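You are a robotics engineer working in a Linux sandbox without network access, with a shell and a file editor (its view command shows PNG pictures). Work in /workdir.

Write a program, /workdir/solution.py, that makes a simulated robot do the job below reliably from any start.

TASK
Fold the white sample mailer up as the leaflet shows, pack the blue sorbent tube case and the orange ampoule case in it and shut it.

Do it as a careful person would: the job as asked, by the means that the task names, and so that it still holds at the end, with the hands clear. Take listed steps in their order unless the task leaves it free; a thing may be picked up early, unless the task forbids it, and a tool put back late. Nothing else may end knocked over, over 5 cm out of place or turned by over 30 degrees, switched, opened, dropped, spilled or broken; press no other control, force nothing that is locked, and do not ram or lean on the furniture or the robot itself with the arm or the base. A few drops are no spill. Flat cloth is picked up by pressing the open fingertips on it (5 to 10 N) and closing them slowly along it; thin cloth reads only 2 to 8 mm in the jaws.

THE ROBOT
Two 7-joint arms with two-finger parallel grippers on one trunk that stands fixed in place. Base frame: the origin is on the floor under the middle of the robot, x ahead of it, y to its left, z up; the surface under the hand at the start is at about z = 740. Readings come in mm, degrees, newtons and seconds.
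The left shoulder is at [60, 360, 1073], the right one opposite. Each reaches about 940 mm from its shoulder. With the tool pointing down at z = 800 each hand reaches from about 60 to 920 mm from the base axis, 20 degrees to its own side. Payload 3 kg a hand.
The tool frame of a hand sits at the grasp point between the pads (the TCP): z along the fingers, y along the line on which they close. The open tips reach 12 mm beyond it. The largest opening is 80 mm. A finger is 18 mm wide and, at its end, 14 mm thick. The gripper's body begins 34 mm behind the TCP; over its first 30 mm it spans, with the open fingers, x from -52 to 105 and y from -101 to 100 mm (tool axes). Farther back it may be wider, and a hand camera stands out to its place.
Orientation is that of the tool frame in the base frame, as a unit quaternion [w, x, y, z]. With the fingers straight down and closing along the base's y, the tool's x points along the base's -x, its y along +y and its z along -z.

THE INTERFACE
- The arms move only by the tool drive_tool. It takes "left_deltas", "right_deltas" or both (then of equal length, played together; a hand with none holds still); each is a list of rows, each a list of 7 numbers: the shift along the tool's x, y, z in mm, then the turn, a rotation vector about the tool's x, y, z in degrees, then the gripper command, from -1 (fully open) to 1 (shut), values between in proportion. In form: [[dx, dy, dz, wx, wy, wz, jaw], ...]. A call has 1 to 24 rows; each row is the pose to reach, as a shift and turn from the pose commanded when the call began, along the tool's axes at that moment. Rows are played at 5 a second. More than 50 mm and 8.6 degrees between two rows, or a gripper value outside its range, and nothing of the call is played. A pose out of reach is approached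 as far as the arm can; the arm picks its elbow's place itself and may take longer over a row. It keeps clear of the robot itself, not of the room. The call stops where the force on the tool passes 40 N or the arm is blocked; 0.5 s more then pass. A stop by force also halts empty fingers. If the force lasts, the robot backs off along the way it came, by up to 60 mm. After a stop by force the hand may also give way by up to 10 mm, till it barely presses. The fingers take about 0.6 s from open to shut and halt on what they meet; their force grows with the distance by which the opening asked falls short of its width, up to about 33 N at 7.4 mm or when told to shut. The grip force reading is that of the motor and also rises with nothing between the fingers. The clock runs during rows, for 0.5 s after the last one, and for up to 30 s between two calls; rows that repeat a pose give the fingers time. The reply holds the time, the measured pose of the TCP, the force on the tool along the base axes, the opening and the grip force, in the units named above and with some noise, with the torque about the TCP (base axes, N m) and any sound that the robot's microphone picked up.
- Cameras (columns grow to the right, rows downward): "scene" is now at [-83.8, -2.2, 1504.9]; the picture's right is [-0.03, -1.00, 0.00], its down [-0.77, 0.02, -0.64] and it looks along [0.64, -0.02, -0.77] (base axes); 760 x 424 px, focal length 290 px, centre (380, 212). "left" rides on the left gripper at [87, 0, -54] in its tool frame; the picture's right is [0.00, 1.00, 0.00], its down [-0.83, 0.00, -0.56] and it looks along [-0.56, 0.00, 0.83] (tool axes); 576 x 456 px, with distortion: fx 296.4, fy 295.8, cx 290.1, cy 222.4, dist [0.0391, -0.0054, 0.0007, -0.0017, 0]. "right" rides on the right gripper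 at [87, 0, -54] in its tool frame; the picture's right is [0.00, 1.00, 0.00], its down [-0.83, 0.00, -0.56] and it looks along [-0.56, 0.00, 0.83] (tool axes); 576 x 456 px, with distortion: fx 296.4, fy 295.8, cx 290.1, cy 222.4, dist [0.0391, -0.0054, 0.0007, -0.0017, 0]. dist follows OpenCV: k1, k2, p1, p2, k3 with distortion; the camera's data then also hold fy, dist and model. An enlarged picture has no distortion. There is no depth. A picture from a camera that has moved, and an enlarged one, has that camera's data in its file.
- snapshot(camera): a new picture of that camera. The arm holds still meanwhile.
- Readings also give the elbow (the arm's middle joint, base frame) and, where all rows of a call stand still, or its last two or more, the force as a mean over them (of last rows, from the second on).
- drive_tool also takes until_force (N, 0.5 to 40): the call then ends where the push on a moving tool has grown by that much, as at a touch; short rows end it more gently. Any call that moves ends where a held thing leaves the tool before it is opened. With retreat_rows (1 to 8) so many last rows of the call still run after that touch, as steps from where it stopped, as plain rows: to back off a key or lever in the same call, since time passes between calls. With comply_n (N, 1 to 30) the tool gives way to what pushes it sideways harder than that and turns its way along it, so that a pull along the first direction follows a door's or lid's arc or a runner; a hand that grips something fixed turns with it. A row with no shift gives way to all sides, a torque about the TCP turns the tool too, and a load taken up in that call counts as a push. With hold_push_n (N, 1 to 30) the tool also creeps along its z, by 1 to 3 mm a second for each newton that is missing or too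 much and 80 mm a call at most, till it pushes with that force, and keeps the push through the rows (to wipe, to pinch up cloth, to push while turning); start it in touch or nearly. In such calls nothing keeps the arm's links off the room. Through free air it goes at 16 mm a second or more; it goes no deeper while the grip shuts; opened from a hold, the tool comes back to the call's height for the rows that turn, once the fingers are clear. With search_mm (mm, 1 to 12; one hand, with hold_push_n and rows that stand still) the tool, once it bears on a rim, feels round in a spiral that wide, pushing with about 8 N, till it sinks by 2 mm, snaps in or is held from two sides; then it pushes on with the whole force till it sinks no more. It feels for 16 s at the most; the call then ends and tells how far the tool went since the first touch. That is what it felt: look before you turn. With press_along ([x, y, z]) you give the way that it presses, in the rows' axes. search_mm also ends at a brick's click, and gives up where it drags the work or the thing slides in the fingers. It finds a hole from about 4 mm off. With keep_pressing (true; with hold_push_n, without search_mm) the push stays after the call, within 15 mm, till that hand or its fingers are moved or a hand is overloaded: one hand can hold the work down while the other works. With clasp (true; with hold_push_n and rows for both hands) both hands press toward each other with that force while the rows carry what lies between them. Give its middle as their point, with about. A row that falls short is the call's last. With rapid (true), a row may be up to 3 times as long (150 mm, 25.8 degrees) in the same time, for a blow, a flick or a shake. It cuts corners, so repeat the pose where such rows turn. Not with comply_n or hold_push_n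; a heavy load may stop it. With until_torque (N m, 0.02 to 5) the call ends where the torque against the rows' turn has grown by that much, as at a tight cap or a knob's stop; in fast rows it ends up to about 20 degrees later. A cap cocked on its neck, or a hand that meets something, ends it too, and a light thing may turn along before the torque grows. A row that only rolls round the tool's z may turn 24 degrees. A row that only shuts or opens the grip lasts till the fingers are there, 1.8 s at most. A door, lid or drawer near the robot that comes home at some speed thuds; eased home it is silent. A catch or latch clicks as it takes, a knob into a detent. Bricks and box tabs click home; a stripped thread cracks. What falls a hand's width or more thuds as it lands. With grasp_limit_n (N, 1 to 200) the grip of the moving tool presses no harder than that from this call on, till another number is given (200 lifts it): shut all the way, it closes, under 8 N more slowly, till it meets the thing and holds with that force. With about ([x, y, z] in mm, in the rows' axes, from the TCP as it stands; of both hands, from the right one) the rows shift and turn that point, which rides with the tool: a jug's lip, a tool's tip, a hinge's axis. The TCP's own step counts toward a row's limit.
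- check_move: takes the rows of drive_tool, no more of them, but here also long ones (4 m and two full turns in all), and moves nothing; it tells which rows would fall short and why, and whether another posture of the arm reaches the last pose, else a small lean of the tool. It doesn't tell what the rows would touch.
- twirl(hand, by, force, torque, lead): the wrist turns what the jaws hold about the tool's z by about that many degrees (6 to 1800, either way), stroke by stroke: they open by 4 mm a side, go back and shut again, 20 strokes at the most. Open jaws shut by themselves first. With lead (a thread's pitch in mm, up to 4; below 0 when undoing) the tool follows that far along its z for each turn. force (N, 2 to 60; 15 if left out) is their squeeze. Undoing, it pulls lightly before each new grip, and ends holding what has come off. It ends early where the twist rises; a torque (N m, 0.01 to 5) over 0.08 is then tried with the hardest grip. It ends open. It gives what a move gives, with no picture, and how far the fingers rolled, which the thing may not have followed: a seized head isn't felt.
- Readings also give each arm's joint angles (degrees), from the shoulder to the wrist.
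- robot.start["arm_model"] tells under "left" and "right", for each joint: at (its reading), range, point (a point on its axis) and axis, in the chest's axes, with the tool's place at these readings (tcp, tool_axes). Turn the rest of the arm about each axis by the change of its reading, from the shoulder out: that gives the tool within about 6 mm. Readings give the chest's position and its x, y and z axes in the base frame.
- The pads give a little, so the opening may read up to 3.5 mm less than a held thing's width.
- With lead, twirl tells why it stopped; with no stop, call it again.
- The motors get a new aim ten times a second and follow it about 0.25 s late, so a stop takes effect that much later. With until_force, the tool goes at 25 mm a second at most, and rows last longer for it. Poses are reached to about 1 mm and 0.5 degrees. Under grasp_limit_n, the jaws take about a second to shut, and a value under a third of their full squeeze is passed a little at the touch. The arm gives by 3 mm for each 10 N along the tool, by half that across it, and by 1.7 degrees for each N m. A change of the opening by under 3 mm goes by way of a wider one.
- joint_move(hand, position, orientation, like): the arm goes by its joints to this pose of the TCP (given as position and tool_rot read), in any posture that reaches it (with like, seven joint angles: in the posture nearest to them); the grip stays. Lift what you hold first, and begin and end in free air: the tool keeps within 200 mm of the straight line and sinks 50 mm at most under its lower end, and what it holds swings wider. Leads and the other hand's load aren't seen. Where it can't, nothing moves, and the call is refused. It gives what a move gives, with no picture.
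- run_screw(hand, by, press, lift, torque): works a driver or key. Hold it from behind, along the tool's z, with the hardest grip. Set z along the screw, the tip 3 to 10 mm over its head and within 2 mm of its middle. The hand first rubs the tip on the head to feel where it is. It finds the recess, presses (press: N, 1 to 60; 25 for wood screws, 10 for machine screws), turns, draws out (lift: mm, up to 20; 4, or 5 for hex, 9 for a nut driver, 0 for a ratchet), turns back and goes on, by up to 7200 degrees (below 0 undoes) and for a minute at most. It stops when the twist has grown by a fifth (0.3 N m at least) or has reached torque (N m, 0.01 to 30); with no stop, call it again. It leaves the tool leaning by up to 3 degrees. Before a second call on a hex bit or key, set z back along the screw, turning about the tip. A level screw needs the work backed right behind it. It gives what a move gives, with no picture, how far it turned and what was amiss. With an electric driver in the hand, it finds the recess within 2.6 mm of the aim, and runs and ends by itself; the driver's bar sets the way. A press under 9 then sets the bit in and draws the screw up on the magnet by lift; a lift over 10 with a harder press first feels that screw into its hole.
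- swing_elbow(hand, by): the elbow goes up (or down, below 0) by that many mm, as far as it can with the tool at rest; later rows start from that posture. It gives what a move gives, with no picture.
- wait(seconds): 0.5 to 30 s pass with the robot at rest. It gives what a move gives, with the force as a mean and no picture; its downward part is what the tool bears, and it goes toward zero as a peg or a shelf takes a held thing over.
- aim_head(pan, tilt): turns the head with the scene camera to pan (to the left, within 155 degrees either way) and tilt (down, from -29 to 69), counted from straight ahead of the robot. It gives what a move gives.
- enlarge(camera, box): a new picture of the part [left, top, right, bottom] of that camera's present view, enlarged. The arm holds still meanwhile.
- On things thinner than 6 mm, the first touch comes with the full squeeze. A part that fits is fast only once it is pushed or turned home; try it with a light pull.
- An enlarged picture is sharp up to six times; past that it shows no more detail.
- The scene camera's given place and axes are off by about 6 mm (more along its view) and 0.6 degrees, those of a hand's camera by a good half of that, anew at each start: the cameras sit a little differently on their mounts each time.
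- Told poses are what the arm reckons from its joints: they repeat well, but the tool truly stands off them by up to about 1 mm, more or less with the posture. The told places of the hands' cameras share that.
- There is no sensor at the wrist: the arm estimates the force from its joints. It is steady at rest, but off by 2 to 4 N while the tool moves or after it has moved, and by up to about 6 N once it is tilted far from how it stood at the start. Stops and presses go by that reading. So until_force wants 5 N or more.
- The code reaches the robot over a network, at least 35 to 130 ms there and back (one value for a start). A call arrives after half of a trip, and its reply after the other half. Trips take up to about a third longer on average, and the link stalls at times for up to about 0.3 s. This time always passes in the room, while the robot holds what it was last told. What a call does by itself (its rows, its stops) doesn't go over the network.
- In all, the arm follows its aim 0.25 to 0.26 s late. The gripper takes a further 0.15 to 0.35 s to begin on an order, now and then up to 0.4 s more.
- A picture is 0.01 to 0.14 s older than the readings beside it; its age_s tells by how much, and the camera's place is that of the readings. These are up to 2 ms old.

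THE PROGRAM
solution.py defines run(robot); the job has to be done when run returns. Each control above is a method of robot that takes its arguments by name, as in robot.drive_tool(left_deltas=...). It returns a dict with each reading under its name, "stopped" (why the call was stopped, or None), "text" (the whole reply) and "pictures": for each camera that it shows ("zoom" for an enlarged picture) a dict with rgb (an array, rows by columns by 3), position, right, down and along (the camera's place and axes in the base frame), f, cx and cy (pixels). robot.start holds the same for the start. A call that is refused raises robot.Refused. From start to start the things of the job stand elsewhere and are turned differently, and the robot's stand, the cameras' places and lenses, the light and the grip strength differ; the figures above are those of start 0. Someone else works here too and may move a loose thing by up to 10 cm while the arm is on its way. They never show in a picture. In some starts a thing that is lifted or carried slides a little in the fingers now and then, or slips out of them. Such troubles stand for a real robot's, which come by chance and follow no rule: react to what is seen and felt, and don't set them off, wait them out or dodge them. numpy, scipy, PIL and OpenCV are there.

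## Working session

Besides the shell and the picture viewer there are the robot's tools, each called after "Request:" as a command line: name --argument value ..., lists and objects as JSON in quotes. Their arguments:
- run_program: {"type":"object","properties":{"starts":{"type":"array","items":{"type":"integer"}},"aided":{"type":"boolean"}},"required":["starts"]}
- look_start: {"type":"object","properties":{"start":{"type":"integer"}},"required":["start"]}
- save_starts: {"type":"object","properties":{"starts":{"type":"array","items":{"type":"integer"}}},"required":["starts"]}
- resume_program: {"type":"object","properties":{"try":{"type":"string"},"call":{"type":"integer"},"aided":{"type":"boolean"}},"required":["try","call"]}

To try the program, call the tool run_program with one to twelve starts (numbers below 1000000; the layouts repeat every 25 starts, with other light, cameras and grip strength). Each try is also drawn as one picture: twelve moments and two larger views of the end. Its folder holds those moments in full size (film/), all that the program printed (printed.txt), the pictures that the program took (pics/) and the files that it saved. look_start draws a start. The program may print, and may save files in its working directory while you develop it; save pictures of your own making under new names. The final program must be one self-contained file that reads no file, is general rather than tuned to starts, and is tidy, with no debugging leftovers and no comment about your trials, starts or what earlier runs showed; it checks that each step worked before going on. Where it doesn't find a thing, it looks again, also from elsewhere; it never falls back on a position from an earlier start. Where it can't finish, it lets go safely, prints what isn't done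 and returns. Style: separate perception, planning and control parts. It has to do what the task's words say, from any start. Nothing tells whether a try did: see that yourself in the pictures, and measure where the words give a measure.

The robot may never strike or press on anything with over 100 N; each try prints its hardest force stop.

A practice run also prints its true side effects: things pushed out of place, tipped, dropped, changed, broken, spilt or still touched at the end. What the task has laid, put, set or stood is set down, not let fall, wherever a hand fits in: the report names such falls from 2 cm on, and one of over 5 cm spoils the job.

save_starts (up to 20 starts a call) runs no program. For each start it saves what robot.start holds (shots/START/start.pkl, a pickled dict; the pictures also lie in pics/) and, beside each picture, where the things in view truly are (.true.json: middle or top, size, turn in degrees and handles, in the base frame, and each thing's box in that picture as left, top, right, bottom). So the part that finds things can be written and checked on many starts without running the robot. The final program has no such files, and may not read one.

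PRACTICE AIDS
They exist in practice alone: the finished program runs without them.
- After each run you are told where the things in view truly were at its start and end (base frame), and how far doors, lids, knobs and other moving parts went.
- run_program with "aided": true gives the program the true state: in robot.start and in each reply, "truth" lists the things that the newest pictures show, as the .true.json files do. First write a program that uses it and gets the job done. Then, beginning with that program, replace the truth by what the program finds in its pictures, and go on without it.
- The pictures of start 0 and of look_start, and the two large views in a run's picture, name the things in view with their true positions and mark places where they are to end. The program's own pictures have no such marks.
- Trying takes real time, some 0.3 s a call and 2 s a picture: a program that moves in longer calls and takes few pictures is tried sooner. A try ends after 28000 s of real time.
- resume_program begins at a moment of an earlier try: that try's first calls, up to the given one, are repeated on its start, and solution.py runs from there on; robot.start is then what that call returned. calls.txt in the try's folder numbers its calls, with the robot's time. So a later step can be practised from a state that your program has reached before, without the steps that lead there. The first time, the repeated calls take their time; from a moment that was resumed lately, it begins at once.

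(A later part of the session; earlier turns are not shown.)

```bash
cd /workdir && cat src/d_moves.py
```

```text
# ---------------------------------------------------------------- control: holding and shifting the mailer

FRONT, BACK = 88.0, 87.0


class SlotGrip:
    """Two fingertips spread in the floor's slots, to slide the flat blank."""

    def __init__(self, hand, side, way):
        self.hand, self.side, self.way = hand, side, way

    def pose(self, box, height=0.0, gap=54.0):
        return box.pose((self.side * 86.75 + self.way * 0.3, 0, height), attitude(90 - 90 * self.way, -40), gap,
                        (-TIP, 0, 12))

    def take(self, hands, box, look):
        hands.travel(self.hand, self.pose(box, 60, 43), 900)
        box = look(box)
        hands.lower(self.hand, self.pose(box, 12, 43))
        hands.press(self.hand, self.pose(box, -2, 43))
        hands.grip(self.hand, 54)
        return box

    def shift(self, hands, frames):
        hands.move(self.hand, *[self.pose(frame) for frame in frames])

    def release(self, hands):
        hands.grip(self.hand, 43)
        hands.lift(self.hand, 12)


class WallGrip:
    """Fingers shut on a standing wall."""

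    def take(self, hands, box, look):
        hands.travel(self.hand, self.pose(box, 60).opened(38), 990)
        box = look(box)
        hands.lower(self.hand, self.pose(box).opened(38))
        hands.grip(self.hand, 0)
        hands.expect(self.hand, *self.thickness, 'the wall')
        return box

    def hold(self, hands, box, look):
        box = self.take(hands, box, look)
        hands.move(self.hand, self.pose(box, -2))
        return box

    def shift(self, hands, frames):
        hands.move(self.hand, *[self.pose(frame, 1) for frame in frames], self.pose(frames[-1]), carrying=True)

    def release(self, hands):
        hands.move(self.hand, hands.at[self.hand].shifted(Z * 1.5))
        hands.grip(self.hand, 30)
        hands.lift(self.hand, 60)


class FrontGrip(WallGrip):
    thickness = (1.0, 6.0)

    def __init__(self, hand, u=60.0, lean=27.0):
        self.hand, self.u, self.lean = hand, u, lean

    def pose(self, box, height=0.0):
        point = (SIDE[self.hand] * self.u, -54 - 33 * cosd(FRONT), CARD / 2 + 33 * sind(FRONT) + height)
        return box.pose(point, turn(X, 90 - FRONT) @ sided(self.hand, 0, self.lean), 0)


class FlankGrip(WallGrip):
    hand, thickness = 'left', (6.0, 12.0)

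    def pose(self, box, height=0.0):
        return box.pose((-89.8, -32, 42 + height), attitude(270, 25), 0)


def shift_mailer(hands, box, look, grip, goal):
    box = grip.take(hands, box, look)
    count = int(max(abs(wrap(goal.yaw - box.yaw)) / 4, np.linalg.norm(goal.o - box.o) / 10)) + 1
    grip.shift(hands, [box.toward(goal, k / count) for k in range(count + 1)])
    grip.release(hands)


# ---------------------------------------------------------------- control: front and back wall

def press_pose(box, u, v, height, heading, lean, gap=80.0):
    """Open fingers on a flat panel."""
    return box.pose((u, v, height), attitude(heading, lean), gap, (TIP, 0, 12))


def press_floor(hands, hand, box, look, way, lean):
    """Holds the blank down, leaning toward the back (way = 1) or the front (-1)."""
    def at(height):
        return press_pose(box, 0, way * 10, height, way * 90, lean)
    hands.travel(hand, at(60), 900)
    box = look(box)
    hands.lower(hand, at(12))
    hands.press(hand, at(-6.5))
    return look(box)


def edge_pose(box, length, u, angle, inset, thick, depth, lean, roll=0.0, twist=0.0):
    """A fingertip at the free edge of a flap that hinges at v = -54 and is raised by `angle`."""
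    reach, under = length - inset, CARD / 2 - thick
    point = (u, -54 - reach * cosd(angle) - under * sind(angle), CARD / 2 + reach * sind(angle) - under * cosd(angle))
    pose = box.pose(point, attitude(-90, lean, roll) @ turn(Z, twist), 40, (-TIP, -u, 12 - depth))
    return Pose(pose.p, pose.R @ turn(Z, 180), 40) if length > 100 else pose


def walk_under(hands, hand, box, length):
    """One finger feels for the edge and rubs it up; the other steps under it and leans in."""
    push = 3.0 if length < 100 else 2.2

    def at(u, rise, depth, lean, roll, twist):
        return edge_pose(box, length, u, rise * 58.5 / length, push, min(rise / 7, 2), depth, lean, roll, twist)
    start = edge_pose(box, length, 34, 0, -8, 0, 0, 0, 0, -3)
    hands.travel(hand, start.shifted(Z * 12), 900)
    hands.move(hand, start, step=4)
    for _ in range(5):
        hands.move(hand, at(34, 0, 0, 0, 0, -3), step=2)
        missing = 2.6 - hands.lag(hand) @ box.R[:, 1]
        if not abs(missing) > 0.4:
            break
        box = box.moved(v=missing)
    else:
        raise Trouble('the edge of the flap was not felt')
    hands.move(hand, *[at(34, rise, 0, 0, 0.85 * rise, -3) for rise in (1, 3, 5, 7)])
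    hands.move(hand, at(34, 7, 0, 0, 6, -1.5), at(34, 7, 0, 0, 6, 0))
    hands.move(hand, at(-34, 7, 7.1, 0, 6, 1.5), at(-34, 7, 7.1, 0, 6, 3))
    hands.move(hand, *[at(-34, rise, 7.1, lean, roll, twist)
                       for rise, lean, roll, twist in ((8, 3, 3, 3), (10, 8, 0, 3), (13, 14, 0, 1.5), (16, 20, 0, 0))],
               swing=2)
    return box


def raise_front(hands, box, look):
    def under(*angles):
        return [edge_pose(box, 58.5, -34, angle, 2, 2, 7.1, 20) for angle in angles]

    def behind(*angles):
        return [edge_pose(box, 58.5, 0, angle, 8, 0, 0, 20) for angle in angles]
    box = press_floor(hands, 'right', box, look, 1, 20)
    box = walk_under(hands, 'left', box, 58.5)
    hands.move('left', *under(*range(20, 61, 5)), *behind(*range(70, 106, 5), 90, 75),
               edge_pose(box, 58.5, 0, 45, -8, 0, 8, 20))
    hands.lift('right', 15)
    hands.move('right', press_pose(box, 0, 95, 12, 90, 15))
    hands.press('right', press_pose(box, 0, 95, -4, 90, 15))
    hands.move('left', *under(50, 60), *behind(*range(70, 146, 5)))
    hands.wait(8)
    hands.move('left', *behind(*range(135, 74, -10)), behind(70)[0].shifted(box.R @ vec(0, -15, 30)))
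    hands.lift('right', 15)


def lid_push_pose(box, angle, reach=198.0):
    """The fingertips behind the back wall and lid, which are raised together by `angle`."""
    point = (0, 54 + reach * cosd(angle) + CARD / 2 * sind(angle), CARD / 2 * (1 - cosd(angle)) + reach * sind(angle))
    return box.pose(point, attitude(-90, -np.clip(105 - angle, 28, 58)), 40, (TIP, 0, 12))


def raise_back(hands, box, look):
    def push(angles, reach=lambda angle: 198.0):
        return [lid_push_pose(box, angle, reach(angle)) for angle in angles]
    box = press_floor(hands, 'left', box, look, -1, 15)
    behind = walk_under(hands, 'right', box.moved(yaw=180), 215.5)
    box = behind.moved(yaw=-180)
    hands.move('right', *[edge_pose(behind, 215.5, -34, angle, 1, 1, 7.1, lean)
                          for angle, lean in zip(np.linspace(4.7, 10, 16), np.linspace(22.4, 58, 16))])
    hands.move('right', edge_pose(behind, 215.5, -34, 10, 1, 1, 22, 58), step=4)
    hands.move('right', *push(range(11, 36, 3), lambda angle: np.interp(angle, (10, 35), (195, 198))))
    hands.move('right', *push(range(39, 80, 4)), *push(range(71, 22, -8)))
    hands.lift('left', 15)
    hands.travel('left', press_pose(box, 178, 0, 12, 0, 20, 60), 880)
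    hands.press('left', press_pose(box, 178, 0, -6, 0, 20, 60))
    hands.move('right', *push(range(29, 112, 4)))
    hands.move('right', *push(range(114, 131, 4)),
               *[lid_push_pose(box, 130 + (198 - reach) / 20, reach) for reach in range(190, 69, -10)])
    hands.move('right', *push(range(138, 153, 2), lambda angle: 70.0))
    hands.wait(20)
    hands.move('right', *push(range(150, 104, -5), lambda angle: 70 + (152 - angle) * 2.7), *push(range(100, 74, -5)))
    hands.lift('left', 15)


# ---------------------------------------------------------------- control: ears and side walls

def touch_pose(box, point, normal, R, gap=0.0, finger=0):
    """The foremost corner of the shut tips, or of one finger, at `point` of a panel with this normal."""
    half, into = vec(TIP, 7.0 if finger else 14.0, 0), -normal @ R
    spot = half * np.tanh(3 * into)
    spot += into * (np.abs(into) @ half - into @ spot) + vec(0, finger * (gap / 2 + 7), 12)
    return box.pose(point + normal * CARD / 2, R, gap, spot)


def stand_off(hands, hand, box):
    """Up out of the box and out to the side, where the hand can turn clear of the lid."""
    here = hands.at[hand]
    u, v, height = box.local(here.p)
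    hands.move(hand, *[Pose(box.world(point), here.R, here.gap)
                       for point in ((u, min(v, 0), max(height, 100)), (SIDE[hand] * 200, -20, 140))])


def held(work, hand):
    """The step in which `hand` does some work while the other holds the front wall."""
    def step(hands, box, look):
        grip = FrontGrip(other(hand))
        box = look(grip.hold(hands, box, look))
        work(hands, hand, box)
        stand_off(hands, hand, box)
        grip.release(hands)
    return step


def ear_pose(box, hand, wall, stand, angle, R, height, gap=0.0, reach=35.0):
    """The tips on the outside of an ear of the front (wall = -1) or back (1) wall."""
    side, tilt = SIDE[hand], turn(X, wall * (stand - 90))
    point = vec(side * 90, wall * 54, CARD / 2) + tilt @ vec(side * reach * cosd(angle), -wall * reach * sind(angle), height)
    return touch_pose(box, point, tilt @ vec(side * sind(angle), wall * cosd(angle), 0), R, gap, side if gap else 0)


def fold_front_ear(hands, hand, box):
    def arc(angles):
        return [ear_pose(box, hand, -1, FRONT, angle, sided(hand, 270, 0, -15), 30) for angle in angles]
    hands.travel(hand, arc([-25])[0], 900)
    hands.move(hand, *arc(range(-10, 151, 10)))
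    hands.wait(8)
    hands.move(hand, *arc(range(135, 74, -15)), arc([75])[0].shifted(Z * 50))


def fold_back_ear(hands, hand, box):
    """A first stroke from the side brings the ear out from under the wing, a second from above creases it."""
    def beside(angles):
        return [ear_pose(box, hand, 1, 88, a, sided(hand, 180, -54, np.interp(a, (-20, 40), (-10, 0))), 33,
                         np.interp(a, (-10, 50), (80, 32)), np.interp(a, (-45, -10), (42, 35))) for a in angles]

    def above(angles):
        return [ear_pose(box, hand, 1, 85, a, sided(hand, np.interp(a, (80, 120), (268, 260)),
                                                    np.interp(a, (30, 100), (32, 18)),
                                                    np.interp(a, (80, 150), (-8, -1))), 36) for a in angles]
    out, forward = box.R @ vec(SIDE[hand], 0, 0), box.R @ vec(0, -50, 50)
    first = beside([-45])[0]
    hands.travel(hand, first.shifted(45 * out + 10 * Z), 880)
    hands.move(hand, first, step=15)
    hands.move(hand, *beside(range(-30, 91, 10)), *beside(range(75, 29, -15)))
    hands.move(hand, hands.at[hand].shifted(60 * out + 10 * Z))
    stand_off(hands, hand, box)
    first = above([28])[0]
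    hands.travel(hand, first.shifted(60 * out + forward), 880)
    hands.move(hand, first.shifted(forward), first.shifted(Z * 35), first, step=15)
    hands.move(hand, *above(range(40, 151, 10)))
    hands.wait(8)
    hands.move(hand, *above(range(135, 74, -15)), above([75])[0].shifted(box.R @ vec(0, -25, 45)))


def feel_ear(hands, hand, box, wall):
    """Makes sure, by a pinch, that an ear stands folded in."""
    pose = box.pose((SIDE[hand] * 90, wall * 22, 36), sided(hand, 270, 25 if wall > 0 else 0), 50)
    hands.move(hand, pose.backed(45))
    hands.lower(hand, pose)
    hands.grip(hand, 0)
    hands.expect(hand, 1.0, 5.0, 'the ear')
    hands.grip(hand, 30)
    hands.move(hand, hands.at[hand].backed(45))


def fold_ears(hands, hand, box):
    fold_front_ear(hands, hand, box)
    feel_ear(hands, hand, box, -1)
    stand_off(hands, hand, box)
    fold_back_ear(hands, hand, box)
    feel_ear(hands, hand, box, 1)


def true_back_wall(hands, hand, box):
    """Presses the back ear down, which pulls the back wall upright."""
    def on_ear(stand, above=0.0):
        point = vec(SIDE[hand] * 91, 54, CARD / 2) + turn(X, stand - 90) @ vec(0, -38, 47.5 + above)
        return box.pose(point, sided(hand, 270, 20), 0, (0, 0, 12))
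    clear = on_ear(90, 12).shifted(box.R @ vec(0, -20, 40))
    hands.travel(hand, clear.shifted(box.R @ vec(SIDE[hand] * 80, -20, 0)), 880)
    hands.move(hand, clear, on_ear(82, 25), on_ear(82, 4), step=15)
    hands.move(hand, *[on_ear(stand) for stand in (84, 87, 90, 92, 92)])
    hands.move(hand, on_ear(90, 4), on_ear(90, 12), clear, step=10)
    stand_off(hands, hand, box)


def raise_side(hands, hand, box):
    """The holding hand tips the box, so that the other can get under the side flap and stand it up."""
    def under(angle, R):
        point = vec(side * (93.2 + 105 * cosd(angle)), 0, CARD / 2 + 105 * sind(angle))
        return touch_pose(box, point, vec(side * sind(angle), 0, -cosd(angle)), R)
    side, holder, beside = SIDE[hand], other(hand), sided(hand, 180, -48)
    level = hands.at[holder]
    tipped = (level.shifted(Z * 2).swung(box.world((0, 54, 0)), box.R[:, 0], -4)
              .swung(box.world((-side * 219, 0, 0)), box.R[:, 1], -side * 8))
    hands.travel(hand, box.pose((side * 245, 0, 40), beside, 0), 900)
    hands.move(holder, tipped, step=10, swing=3)
    hands.move(hand, box.pose((side * 225, 0, 29), beside, 0), box.pose((side * 202, 0, 27), beside, 0), step=15)
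    hands.move(holder, level, step=10, swing=3)
    hands.move(hand, *[under(angle, beside) for angle in range(20, 63, 6)],
               *[under(62, beside @ turn(Z, -side * spin)) for spin in range(6, 91, 7)])
    hands.move(hand, *[under(angle, sided(hand, 270, 0, np.interp(angle, (62, 90), (-48, -35))))
                       for angle in range(66, 91, 6)])


def roll_side_in(hands, hand, box):
    """Rolls the inner wall over the ears, squeezes it home and presses its tabs into the slots."""
    def over(angle, gap, reach):
        normal = vec(side * cosd(angle), 0, sind(angle))
        point = vec(side * (89.8 - reach * sind(angle)), 0, 58 + reach * cosd(angle)) + 3.45 * normal
        return touch_pose(box, point, normal, sided(hand, 270, 0, np.interp(angle, (0, 90), (-35, -15))), gap, side)

    def astride(gap, height, outer=None, roll=0.0):
        """Centred on the finished wall, or with the outer pad at u = `outer`."""
        return box.pose((side * (90.0 if outer is None else outer - gap / 2), 0, height), sided(hand, 270, 0, roll), gap)
    side = SIDE[hand]
    hands.move(hand, *[over(angle, 0, 45 - angle / 18) for angle in range(10, 51, 10)])
    hands.move(hand, *[over(50, gap, 42) for gap in (10, 20, 30, 40, 44, 44)])
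    hands.move(hand, *[over(angle, 44, 40) for angle in range(60, 91, 10)])
    hands.move(hand, astride(44, 40, 98, -10), astride(44, 22, 96.5), step=5, swing=3)
    hands.move(hand, *[astride(gap, 19, 95.5) for gap in (36, 28, 20, 20)])
    clicks = hands.clicks
    for squeeze in (7, 0, 5, 8, 0, 3):
        hands.move(hand, *[astride(gap, 19) for gap in (14, 14, squeeze, squeeze, squeeze)])
        hands.move(hand, *[astride(squeeze, height) for height in (16, 13, 10, 8, 8)])
        hands.move(hand, *[astride(14, height) for height in (8, 8, 8, 12, 16, 12, 8, 8)])
        if hands.clicks > clicks:
            break
    hands.move(hand, *[astride(30, height) for height in (16, 12, 8, 8, 14, 22)])
    hands.lift(hand, 60)
    hands.expect_click(clicks)


def fold_side(hands, hand, box):
    true_back_wall(hands, hand, box)
    raise_side(hands, hand, box)
    roll_side_in(hands, hand, box)


# ---------------------------------------------------------------- control: the lid

LID = 104.7


def fold_wing(hands, hand, box):
    side, tilt = SIDE[hand], turn(X, BACK - 90)
    R, out = tilt @ sided(hand, 0, 70), box.R @ vec(side, 0, 0)

    def behind(angle):
        point = vec(side * 82.3, 54, CARD / 2) + tilt @ vec(side * 36 * cosd(angle), -36 * sind(angle), 112)
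        return touch_pose(box, point, tilt @ vec(side * sind(angle), cosd(angle), 0), R, 60, side)

    def astride(gap):
        return box.pose(vec(side * 58, 54, CARD / 2) + tilt @ vec(0, -CARD / 2, 112), R, gap)
    hands.travel(hand, behind(-25).shifted(50 * out), 900)
    hands.move(hand, behind(-25), *[behind(angle) for angle in range(-10, 131, 10)], step=20)
    hands.move(hand, astride(50), astride(30))
    hands.grip(hand, 4)
    hands.expect(hand, 4.8, 9.0, 'the wing')
    hands.wait(1)
    hands.grip(hand, 60)
    hands.move(hand, hands.at[hand].shifted(100 * out), step=15)


def lid_point(slope, reach, above=0.0):
    """A point on the lid, which stands at `slope` (0 lies open behind the box, 180 is shut)."""
    return vec(0, 54 + 59 * cosd(BACK) + reach * cosd(slope) + above * sind(slope),
               CARD / 2 + 59 * sind(BACK) + reach * sind(slope) - above * cosd(slope))


def fold_tuck(hands, hand, box):
    """Holds the tuck flap upright and swings the lid back under it, which creases the flap and opens the box."""
    def at(slope, bend, gap=0.0):
        point = lid_point(slope, LID) + vec(35, 43 * cosd(slope + bend), 43 * sind(slope + bend))
        return box.pose(point, turn(X, slope + bend - 90) @ sided(hand, 0, 5), gap)
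    hands.travel(hand, at(BACK, 0, 70).shifted(Z * 40), 1020)
    hands.lower(hand, at(BACK, 0, 70))
    hands.grip(hand, 0)
    hands.expect(hand, 1.0, 5.0, 'the tuck flap')
    hands.move(hand, *[at(slope, BACK - slope) for slope in range(82, -23, -4)])
    hands.wait(15)
    hands.move(hand, *[at(slope, bend) for slope, bend in zip(np.linspace(-22, 20, 10), np.linspace(108, 68, 10))])
    hands.grip(hand, 40)
    hands.lift(hand, 60)


def flank_held(work):
    """The step in which the right hand does some work while the left holds its side wall."""
    def step(hands, box, look):
        grip = FlankGrip()
        work(hands, 'right', look(grip.hold(hands, box, look)))
        grip.release(hands)
    return step


def shut_lid(hands, box, look):
    def hooked(slope, reach=85.0, u=62.0, lean=None, front=None):
        """The rear fingertip on the back of the lid; the other finger wide open, or at v = `front`."""
        point = lid_point(slope, reach, CARD / 2) + vec(u, 0, 0)
        lean = np.interp(slope, (40, 96, 100), (85, 10, 0)) if lean is None else lean
        gap = 80.0 if front is None else point[1] - front
        return box.pose(point, turn(X, min(slope - 90, 0)) @ attitude(0, lean), gap, (0, -gap / 2, 12))

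    def on(slope, reach, front=None):
        return hooked(slope, reach, 15, 0, front)

    def on_flank(depth):
        pose = box.pose((-94.6, 0, 61.9), sided('left', 0, 40), 64, (1, 0, 12))
        return pose.shifted(box.R @ vec(sind(20), 0, -cosd(20)) * depth)
    hands.travel('left', on_flank(-40), 900)
    box = look(box)
    hands.lower('left', on_flank(-10))
    hands.press('left', on_flank(7))
    box = look(box)
    hands.travel('right', hooked(90, u=140, lean=40), 930)
    hands.move('right', *[hooked(slope, u=125, lean=np.interp(slope, (40, 90), (85, 40))) for slope in range(84, 11, -6)])
    hands.move('right', hooked(12), step=15)
    hands.move('right', *[hooked(slope) for slope in range(16, 97, 4)])
    hands.move('right', *[hooked(slope, np.interp(slope, (96, 120, 140, 148), (85, 80, 70, 66)),
                                 np.interp(slope, (100, 132), (62, 15))) for slope in range(100, 149, 4)])
    hands.move('right', *[on(148, reach, front) for reach, front in zip(np.linspace(66, 55, 9), np.linspace(-80, -39, 9))],
               *[on(148, 55, -39)] * 2)
    hands.move('right', *[on(slope, 55, np.interp(slope, (148, 155, 164), (-39, -42, -46))) for slope in range(150, 165, 2)])
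    hands.move('right', *[on(164, 55, front) for front in (-56, -66, -76, -76)], *[on(slope, 55) for slope in range(166, 177, 2)])
    hands.lift('right', 20)
    hands.move('right', on(165, 88), *[on(slope, 90) for slope in (169, 173, 176, 179, 182, 182)], step=10)
    hands.wait(15)
    hands.lift('right', 30)
    hands.move('left', on_flank(-40), step=8)


# ---------------------------------------------------------------- control: the cases

def pick_up(hands, pose, width):
    hands.move('left', pose.shifted(Z * 25), step=15)
    hands.lower('left', pose)
    hands.grip('left', 0)
    hands.expect('left', width - 6, width + 4, 'the case')
    hands.lift('left', 30)


def set_down(hands, pose, width):
    hands.lower('left', pose.opened(0))
    hands.grip('left', width + 8)
    hands.lift('left', 70)


def stow(hands, box, look, level=CARD, width=46.0, roll=0.0):
    """Carries a case over the side wall and lays it at the height `level`, rolled so that the hand clears the lid."""
    def at(u, rise):
        return box.pose((u, 4, max(18 - 0.7 * roll, level + 10) + rise), attitude(180, 0, roll), 0)
    roll = min(roll, -7.0)
    hands.travel('left', at(-200, 25), 800, carrying=True)
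    hands.move('left', at(-170, 60), at(0, 60), step=25, carrying=True)
    box = look(box)
    hands.expect('left', width - 6, width + 4, 'the case')
    hands.move('left', at(0, 60))
    set_down(hands, at(0, 0), width)
```

```bash
cd /workdir && cat src/e_plan.py src/f_steps.py src/g_job.py src/h_run.py src/x_lib.py src/x_dev.py; cat dev/lg.py dev/sm.py dev/sh.py
```

```text
# ---------------------------------------------------------------- planning

ORIGIN = Frame(0, 0, 0)
TRAY_HEIGHT = 23.0
SHIFT_COST = 1.5


class Rehearsal(Hands):
    """Notes the poses that a step goes through, and moves nothing."""

    def __init__(self):
        self.at, self.poses, self.clicks = dict(REST), {hand: [] for hand in HANDS}, 0

    def move(self, hand, *poses, **pace):
        self.poses[hand] += poses
        self.at[hand] = poses[-1]

    def travel(self, hand, goal, height, carrying=False):
        self.move(hand, goal.raised_to(height), goal)

    def lag(self, hand):
        return np.full(3, np.nan)

    def expect(self, hand, least, most, what):
        pass

    def expect_click(self, before):
        pass

    def wait(self, seconds):
        pass


def excess(amount, scale):
    """A cost that is nothing within a limit, 1 at `scale` beyond it, and steep from there."""
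    return (np.maximum(amount, 0.0) / scale) ** 3


def strain(hand, poses, places):
    """How near an arm comes to its full stretch or its wrist's stop, for each place of the poses' frame."""
    rows = np.array([np.r_[pose.p - HAND_LENGTH * pose.R[:, 2], pose.R.T.ravel()] for pose in poses])
    rows = rows[np.unique(np.rint(rows / ([25] * 3 + [0.3] * 9)), axis=0, return_index=True)[1]]
    wrist, x, y, z = rows.reshape(-1, 4, 3).transpose(1, 0, 2)
    shoulder = (complex(*SHOULDER[hand][:2]) - places[..., 0] - 1j * places[..., 1]) * np.exp(-1j * np.radians(places[..., 2]))
    wrist = wrist - np.stack([shoulder.real, shoulder.imag, np.full(shoulder.shape, SHOULDER[hand][2])], -1)[..., None, :]
    forearm = unit(unit(wrist * (1, 1, 0)) - 0.6 * Z)
    across = forearm - z * np.sum(forearm * z, -1, keepdims=True)
    span = np.linalg.norm(wrist - 88.0 * unit(across), axis=-1)
    twist = wrap(SIDE[hand] * np.degrees(np.arctan2(np.sum(across * y, -1), -np.sum(across * x, -1))) + 45.0)
    twist *= np.linalg.norm(across, axis=-1) > 0.5
    return excess(span.max(-1) - 680.0, 14.0) + excess(np.abs(twist).max(-1) - 130.0, 15.0)


def plan_grasp(case, width):
    """The left hand's pose on a case, and its roll: far out, the hand tips toward its shoulder as the reach needs."""
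    away = case.o - SHOULDER['left']
    heading = wrap(2 * case.yaw, 2 * np.degrees(np.arctan2(away[1], away[0])) + 210.0) / 2
    options = []
    for lean, roll in lattice(range(-10, 11, 5), range(-15, 1)):
        height = max(5.5, 1.5 + (width / 2 + 14) * sind(-roll) + TIP * sind(abs(lean)))
        pose = Frame(*case.o[:2], 0, case.o[2]).pose((0, 0, height), attitude(heading, lean, roll), width + 20)
        stretched = max(strain('left', [pose], np.zeros((1, 3)))[0] - 12.0, 0.0)
        options.append((10 * stretched + abs(lean) - 3 * roll, pose, roll))
    return min(options, key=lambda option: option[0])[1:]


def thinned(points, spacing=12.0):
    return points[np.unique(np.rint(points[:, :2] / spacing), axis=0, return_index=True)[1]]


class Demand:
    """The room that the mailer and the hands at work on it need, in the mailer's frame."""

    def __init__(self, shape, poses=None):
        self.poses = {hand: rows for hand, rows in (poses or {}).items() if rows}
        card = np.vstack([shape.rim[::3], *shape.corners.values()])
        hands = [pose.points() - ORIGIN.o for rows in self.poses.values() for pose in rows]
        points = np.vstack([card, *hands])
        self.flat, self.low = thinned(card[card[:, 2] < 2 * CARD], 30.0), thinned(points[points[:, 2] < TRAY_HEIGHT])
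        self.high = points[cv2.convexHull(np.float32(points[:, :2]), returnPoints=False).ravel()]
        self.high = np.vstack([self.high, (self.high + np.roll(self.high, 1, 0)) / 2])
        self.borne = thinned(np.vstack([shape.corners['floor'], points[points[:, 2] < -3.0]]))

    def cost(self, bench, places):
        return (excess(25.0 - bench.room('tray', self.low, places), 14.0)
                + excess(40.0 - bench.room('tall', self.high, places), 20.0)
                + excess(20.0 - bench.room('edge', self.borne, places), 14.0)
                + excess(-20.0 - bench.room('edge', self.flat, places), 70.0)
                + sum(strain(hand, poses, places) for hand, poses in self.poses.items()))


class Planner:
    """Chooses where on the table each step is done, and how the mailer gets there."""

    def __init__(self, steps, bench):
        self.steps, self.bench, self.demands, self.costs = steps, bench, [], None
        for step in steps:
            rehearsal = Rehearsal()
            step.act(rehearsal, ORIGIN, lambda box: box)
            self.demands.append(Demand(step.before, rehearsal.poses))
        self.places = lattice(np.arange(500, 781, 20), np.arange(-360, 21, 20), np.arange(-230, -49, 10))

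    def cost(self, index, places):
        off = places - self.steps[index].station
        off[:, 2] = wrap(off[:, 2])
        cost = np.sum((off / (120.0, 160.0, 25.0)) ** 2, 1)
        near = cost < 8.0
        cost[near] += self.demands[index].cost(self.bench, places[near])
        return np.where(near, cost, 1e3)

    def station(self, index, box):
        """The best place for a step, with the later ones in mind, and how much worse the present place is."""
        if self.costs is None:
            self.costs = [self.cost(k, self.places) for k in range(len(self.steps))]
        ahead = np.zeros(len(self.places) + 1)
        for k in range(len(self.steps) - 1, index - 1, -1):
            total = np.r_[self.costs[k], self.cost(k, box.place()[None])] + ahead
            ahead = np.minimum(total, total.min() + self.steps[k].shift_cost)
        best = total[:-1].argmin()
        return Frame(*self.places[best]), total[-1] - total[best]

    def first_leg(self, step, box, goal):
        """The grip and the end of a straight shift: to the goal, or to a place from which the way is better."""
        start, end, demand = box.place(), goal.place(), Demand(step.before)
        end[2] = wrap(end[2], start[2])
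        sideways = np.arange(-120, 121, 30)
        stops = np.vstack([start + (end - start) * part + lattice(sideways, sideways, [-15, 0, 15]) for part in (0.1, 0.5, 0.9)])

        def legs(a, b):
            way = a[..., None, :] + (b - a)[..., None, :] * np.linspace(0, 1, 12)[:, None]
            strains = np.array([strain(grip.hand, [grip.pose(ORIGIN), grip.pose(ORIGIN, 150)], way).max(-1)
                                for grip in step.grips])
            length = np.linalg.norm((b - a) * (1, 1, 3), axis=-1)
            return demand.cost(self.bench, way[..., 1:, :]).max(-1) + strains.min(0) + length / 300.0, strains.argmin(0)
        (direct, grip), (first, grips), (second, _) = legs(start, end), legs(start, stops), legs(stops, end)
        best = np.argmin(first + second)
        if direct <= first[best] + second[best] + 1.0:
            return step.grips[grip], Frame(*end)
        return step.grips[grips[best]], Frame(*stops[best])


# ---------------------------------------------------------------- the job

class Step:
    """A piece of the work: its moves, the creases it leaves bent, and the place that suits the arms best."""

    def __init__(self, name, act, result, station, grips, shift_cost=SHIFT_COST):
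        self.name, self.act, self.result, self.grips, self.shift_cost = name, act, result, grips, shift_cost
        self.station, self.before, self.after = vec(*station), None, None


def list_steps():
    sideways, facing, nearer = (620, -160, -197), (600, -200, -90), (590, -130, -90)
    slots = [SlotGrip(hand, side, way) for hand in HANDS[::-1] for side in (-1, 1) for way in (-1, 1)]
    front, flank = [FrontGrip(hand, -30.0, 0.0) for hand in HANDS], [FlankGrip()]
    steps = [Step('front wall', raise_front, {'front': 83}, sideways, slots),
             Step('back wall', raise_back, {'back': 81}, sideways, front, 5.0)]
    for hand in HANDS:
        steps += [Step(f'{hand} ears', held(fold_ears, hand), {f'{hand} front ear': 88, f'{hand} back ear': 88}, facing, front)]
    for hand in HANDS[::-1]:
        walls = {'front': FRONT, 'back': 85, **{f'{hand} {part}': 90 for part in ('outer', 'top', 'inner')}}
        steps += [Step(f'{hand} side wall', held(fold_side, hand), walls, facing, front)]
    steps += [Step('left wing', held(fold_wing, 'left'), {'left wing': 99}, facing, flank),
              Step('right wing', flank_held(fold_wing), {'right wing': 99}, facing, flank),
              Step('tuck flap', flank_held(fold_tuck), {'lid': -64, 'tuck': 65}, facing, flank),
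              *[Step(f'{colour} case', stow, {}, nearer, flank) for colour in CASES],
              Step('lid', shut_lid, {'back': 87, 'lid': 94, 'tuck': 85}, nearer, flank, 10.0)]
    shape = Shape()
    for step in steps:
        step.before, step.after = shape, shape.bent(step.result)
        shape = step.after
    return steps


class Job:
    """Goes through the steps: places the mailer for each, does it, checks it and tries again if need be."""

    def __init__(self, hands, eyes):
        self.hands, self.eyes = hands, eyes
        self.steps, self.bench = list_steps(), Bench()
        self.planner = Planner(self.steps, self.bench)
        self.done, self.box, self.cases = 0, None, {}

    @property
    def step(self):
        return self.steps[self.done]

    def glance(self, box):
        self.box = self.eyes.glance(self.step.before, box)
        return self.box

    def survey(self):
        self.box = self.eyes.mailer(self.step.before, self.box)
        view = self.eyes.overview()
        self.cases = self.cases or {colour: self.eyes.case(colour, view) for colour in CASES}
        self.bench.update(view, self.step.before, self.box, self.cases.values())
        self.planner.costs = None

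    def place_mailer(self):
        for _ in range(6):
            self.survey()
            goal, worse = self.planner.station(self.done, self.box)
            if worse <= self.step.shift_cost:
                return
            grip, end = self.planner.first_leg(self.step, self.box, goal)
            shift_mailer(self.hands, self.box, self.glance, grip, end)
            self.box = end
            self.hands.rest()
        self.survey()

    def fold(self):
        step = self.step
        step.act(self.hands, self.box, self.glance)
        self.hands.rest()
        self.box = self.eyes.mailer(step.after, self.box)
        view = self.eyes.close_up(self.box, step.before, step.after)
        if view.change(step.before, step.after, self.box, self.bench.free_spots()) < 0.6:
            raise Trouble('the fold is not seen')

    def pack(self, colour):
        width, level = CASES[colour][1], CARD + CASE_HEIGHT * list(CASES).index(colour)
        if self.eyes.packed(colour, self.box, level):
            return
        case = self.eyes.case(colour, self.eyes.overview())
        for _ in range(3):
            self.hands.travel('left', plan_grasp(case, width)[0].shifted(Z * 70).opened(80), 880)
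            seen = self.eyes.case_below(colour) or case
            if np.linalg.norm(seen.o - case.o) < 18 and abs(wrap(2 * (seen.yaw - case.yaw))) < 8:
                case = Frame(*(case.o + seen.o)[:2] / 2, seen.yaw, TRAY)
                break
            case = seen
        pose, roll = plan_grasp(case, width)
        try:
            pick_up(self.hands, pose, width)
            stow(self.hands, self.box, self.glance, level, width, roll)
        except Trouble:
            if self.hands.at['left'].gap == 0 and self.hands.holds('left', width - 6, width + 4):
                self.hands.travel('left', pose.shifted(Z * 20).opened(0), 835, carrying=True)
                set_down(self.hands, pose, width)
            raise
        self.hands.rest()
        if not self.eyes.packed(colour, self.box, level):
            raise Trouble('the case is not seen in the box')

    def attempt(self):
        """One go at the present step; tells whether it worked."""
        try:
            self.place_mailer()
            if self.step.act is stow:
                self.pack(self.step.name.split()[0])
            else:
                self.fold()
            return True
        except Trouble as trouble:
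            print(f'{self.step.name}: {trouble}')
            self.hands.withdraw()
            return False

    def run(self):
        self.hands.rest()
        self.box = self.eyes.find_blank()
        while self.done < len(self.steps):
            if not any(self.attempt() for _ in range(4)):
                raise Trouble(f'the {self.step.name} failed four times')
            self.done += 1


def run(robot):
    hands = Hands(robot)
    job = Job(hands, Eyes(robot, hands))
    try:
        job.run()
        print('The mailer is folded, packed and shut.')
    except (Trouble, robot.Refused) as trouble:
        with suppress(Trouble, robot.Refused):
            hands.withdraw()
        print(f'Stopped: {trouble}. Not done: ' + ', '.join(step.name for step in job.steps[job.done:]))
import pickle,time
np.set_printoptions(precision=1, suppress=True, linewidth=200)
SH={'front wall':'front','back wall':'back','lid':'lid','tuck flap':'tuck'}
for _h in HANDS: SH.update({f'{_h} {a}':f'{_h} {b}' for a,b in(('front ear','front ear'),('back ear','back ear'),('outer wall','outer'),('wall top','top'),('inner wall','inner'),('lid wing','wing'))})
short=lambda n:n[0].upper() if ' ' not in n else ''.join(w[0] for w in n.split())
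def truth_frame(T,box):
    m=T.get('white sample mailer'); yaws=[m['yaw']] if m else []; P=[(0,0,*m['centre'][:2])] if m else []; y0=yaws[0] if m else box.yaw
    for k,a,p in(('front wall',180,(0,-54)),('back wall',0,(0,54)),('right outer wall',90,(93.2,0)),('left outer wall',-90,(-93.2,0)),('right wall top',90,(152.3,0)),('left wall top',-90,(-152.3,0)),('right inner wall',90,(159.2,0)),('left inner wall',-90,(-159.2,0)),('lid',0,(0,113)),('tuck flap',0,(0,217.7))):
        if k in T:
            yaws.append(wrap(np.degrees(np.arctan2(T[k]['axis'][1],T[k]['axis'][0]))+a,y0))
            if T[k]['pivot'][2]<744: P.append((*p,*T[k]['pivot'][:2]))
    if not P: return None
    P=np.array(P); f=lambda x:np.r_[(Frame(*x).world(np.c_[P[:,:2],P[:,0]*0])[:,:2]-P[:,2:]).ravel(),3*(x[2]-np.mean(yaws))]
    return Frame(*least_squares(f,[*P[0,2:],y0]).x)
class Spy:
    def __init__(s,robot): s.r=robot; s.start=robot.start; s.n=0; s.log=[]; s.Refused=robot.Refused; s.t=0; s.T={}; s.known={}; s.tag=''; s.fmax=0; s.shots=[]; s.lines=[]; SPY[:]=[s]
    def say(s,t,loud=False):
        s.lines.append(f'[{s.n}] {t}')
        if loud: print(s.lines[-1])
    def __getattr__(s,name):
        def call(**kw):
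            r=getattr(s.r,name)(**kw); s.n+=1; s.t=r.get('t',s.t)
            if name in('drive_tool','wait','joint_move'):
                s.log.append({k:v for k,v in r.items() if k not in('truth','pictures')}|{'n':s.n,'tag':s.tag})
                s.fmax=max(s.fmax,*[np.linalg.norm(r[h+'_force']) for h in HANDS])
                for l in r['text'].split('\n'):
                    if l and not l.startswith(('t:','left_','right_','chest','head','left joints allow','right joints allow','stops so')): s.say('> '+l[:110],False)
            if name in('enlarge','snapshot'):
                s.T={t['name'].replace('white sample mailer ',''):t for t in (r.get('truth') or [])}
                s.known.update({v:s.T[k]['now'] for k,v in SH.items() if k in s.T})
                s.shots.append(dict(n=s.n,tag=s.tag,camera=kw['camera'],truth=s.T,known=dict(s.known),reply=s.log[-1] if s.log else None,pic={k:v for k,v in list(r['pictures'].values())[0].items() if k!='rgb'}))
            return r
        return call
class DevEyes(Eyes):
    def log(s,kind,shape,box,found):
        R=s.robot; T=truth_frame(R.T,found) if R.T else None
        R.shots[-1].update(angles=shape.angles,guess=box.place(),found=found.place(),true=(T or found).place(),offset=s.cameras['scene'].offset.copy())
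        m=np.r_[box.local(found.o)[:2],wrap(found.yaw-box.yaw)]; e=np.r_[T.local(found.o)[:2],wrap(found.yaw-T.yaw)] if T else np.zeros(3)
        R.say(f"{kind} moved {m} err {e} agree {np.round(LAST[1:],2).tolist()}",s.cameras['scene'].offset.any() and np.abs(e*(1,1,2)).max()>3.5)
        return found
    def mailer(s,shape,box): return s.log('mailer',shape,box,super().mailer(shape,box))
    def glance(s,shape,box): return s.log('glance',shape,box,super().glance(shape,box))
    def calibrate(s,box):
        try: return s.log('cal',Shape(),box,super().calibrate(box))
        except Trouble as e: s.robot.say(f'cal: {e}',True); raise
    def cs(s,kind,colour,f):
        t=[v for k,v in s.robot.T.items() if k.startswith(colour)]
        if f is None: s.robot.say(f'{kind} {colour} none',True)
        elif t: T=Frame(*t[0]['centre'][:2],t[0]['yaw']); s.robot.say(f'{kind} {colour} {f.place()} err {T.local(f.o)[:2]} {wrap(2*(f.yaw-T.yaw))/2:.1f}')
        return f
    def case(s,colour,view): return s.cs('case',colour,super().case(colour,view))
    def case_below(s,colour): return s.cs('below',colour,super().case_below(colour))
LAST=[0,0,0]; _mm=match_mailer; _sm=shift_mailer; _ch=View.change; SPY=[]
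def match_mailer(*a): LAST[:]=_mm(*a); SPY[0].say(f'match {a[3]} {np.round(LAST[1:],2).tolist()}') if LAST[2]>0.06 or LAST[1]<0.2 else 0; return tuple(LAST)
def shift_mailer(h,box,look,grip,end): SPY[0].say(f'shift {grip.hand} {box.place().round()} {end.place().round()}'); return _sm(h,box,look,grip,end)
def _change(s,*a):
    c=_ch(s,*a); SPY[0].say(f'change {c:.2f}',c<0.7); return 1.0 if SHADOW else c
View.change=_change; SHADOW=True
class DevJob(Job):
    def attempt(s):
        R=s.eyes.robot; R.tag=s.step.name; ok=super().attempt(); K=R.known; seen=[SH.get(t) for t in R.T]; step=s.step
        good=all(abs(K.get(k,0)-v)<16 for k,v in step.result.items() if k in seen)
        R.say(f't={R.t:.0f} {step.name} {"ok" if ok else "no"} {"" if good else "BAD"} F{R.fmax:.0f} '+' '.join(f'{short(k)}={v:.0f}' for k,v in K.items() if k in seen and(abs(v-step.before.angles.get(k,0))>2 or k in step.result)),(ok and not good) or step.name=='lid'); R.fmax=0
        return ok
def run(robot):
    R=Spy(robot); H=Hands(R); t=time.time()
    try: J=DevJob(H,DevEyes(R,H)); J.run()
    except Trouble as e: print('TROUBLE',e)
    finally: pickle.dump(dict(log=R.log,shots=R.shots),open('log.pkl','wb')); open('notes.txt','w').write('\n'.join(R.lines)+'\n')
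    print('real',round(time.time()-t))
import sys,glob,pickle,numpy as np
np.set_printoptions(precision=1,suppress=True,linewidth=200)
exec(open('/workdir/src/a_base.py').read())
d=glob.glob(f'/workdir/runs/{sys.argv[1]}*')[0]; D=pickle.load(open(d+'/log.pkl','rb')); a,b=int(sys.argv[2]),int(sys.argv[3])
for r in D['log']:
    if a<=r['n']<=b:
        S=[s for s in D['shots'] if s['n']<r['n'] and 'true' in s]; B=Frame(*S[-1]['true']) if S else Frame(0,0,0)
        t=''
        for h in HANDS:
            w,x,y,z=r[h+'_tool_rot']; R=Rotation.from_quat([x,y,z,w]).as_matrix(); p=np.array(r[h+'_position'])
            if p[2]<1030: t+=f" {h[0]}{B.local(p+12*R[:,2])} F{np.array(r[h+'_force'])@B.R} g{r[h+'_finger_gap']:.1f}"+(f" q{np.round(r[h+'_joint angles']).astype(int)}" if len(sys.argv)>4 else '')
        print(r['n'],f"{r['t']:.0f}",t,'STOP' if r['stopped'] else '')
import sys,glob,pickle,re
for d in sorted(glob.glob(f'/workdir/runs/{sys.argv[1]}_*'),key=lambda s:int(s.split('start')[-1])):
    if len(sys.argv)>2 and d.split('start')[-1] not in sys.argv[2:]: continue
    D=pickle.load(open(d+'/log.pkl','rb')); print('==',d.split('/')[-1]); seen=set()
    for r in D['log']:
        for l in r['text'].split('\n'):
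            if 'out of reach' in l or l.startswith('stopped'):
                k=l[:80]
                if k in seen: continue
                seen.add(k); print(' ',r['n'],r['tag'],':',re.sub(r'\(the readings.*','',l).replace('approached as far as the arm can','').replace('the force on the tool passed its limit','force')[:260])
# sh.py RUN:n ... overlay of found (green) and true (red) outlines
exec(open('/workdir/dev/ld.py').read())
ims=[]
for a in sys.argv[1:]:
    run,n=a.split(':'); D=load(run); view(D,D['shots'][1]); D['cams']['scene'].offset=D['offset']
    s=min(D['shots'],key=lambda s:abs(s['n']-int(n))); v=view(D,s); im=v.picture['rgb'].copy()
    S=[q for q in D['shots'] if q['n']<=s['n'] and 'angles' in q][-1]; sh=Shape(s.get('angles',S['angles']))
    T=truth_frame(s['truth'],Frame(*S['true'])) or Frame(*S['true'])
    for B,col in ((T,(255,0,0)),)+(((Frame(*s['found']),(0,255,0)),) if 'found' in s else ()):
        p,nn=v.outline(sh,B)
        for q in v.pixels(B.world(p)): cv2.circle(im,tuple(np.int32(q)),1,col,-1)
    for c in CASES: cv2.polylines(im,[np.int32(h) for h in v.patches(c)],True,(255,255,0),1)
    print(a,s['n'],s['tag'],'agree at truth',np.round(v.agreement(sh,T),2).tolist(),{k:round(x) for k,x in s['known'].items() if abs(x-sh.angles.get(k,0))>3})
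    P=np.zeros((424,760,3),np.uint8); P[:min(424,im.shape[0]),:im.shape[1]]=im[:424,:760]; cv2.putText(P,a,(5,20),0,0.6,(255,255,0),2); ims.append(P)
if len(ims)%2: ims.append(ims[0]*0)
Image.fromarray(np.vstack([np.hstack(ims[i:i+2]) for i in range(0,len(ims),2)])).save('/workdir/v.png')
```

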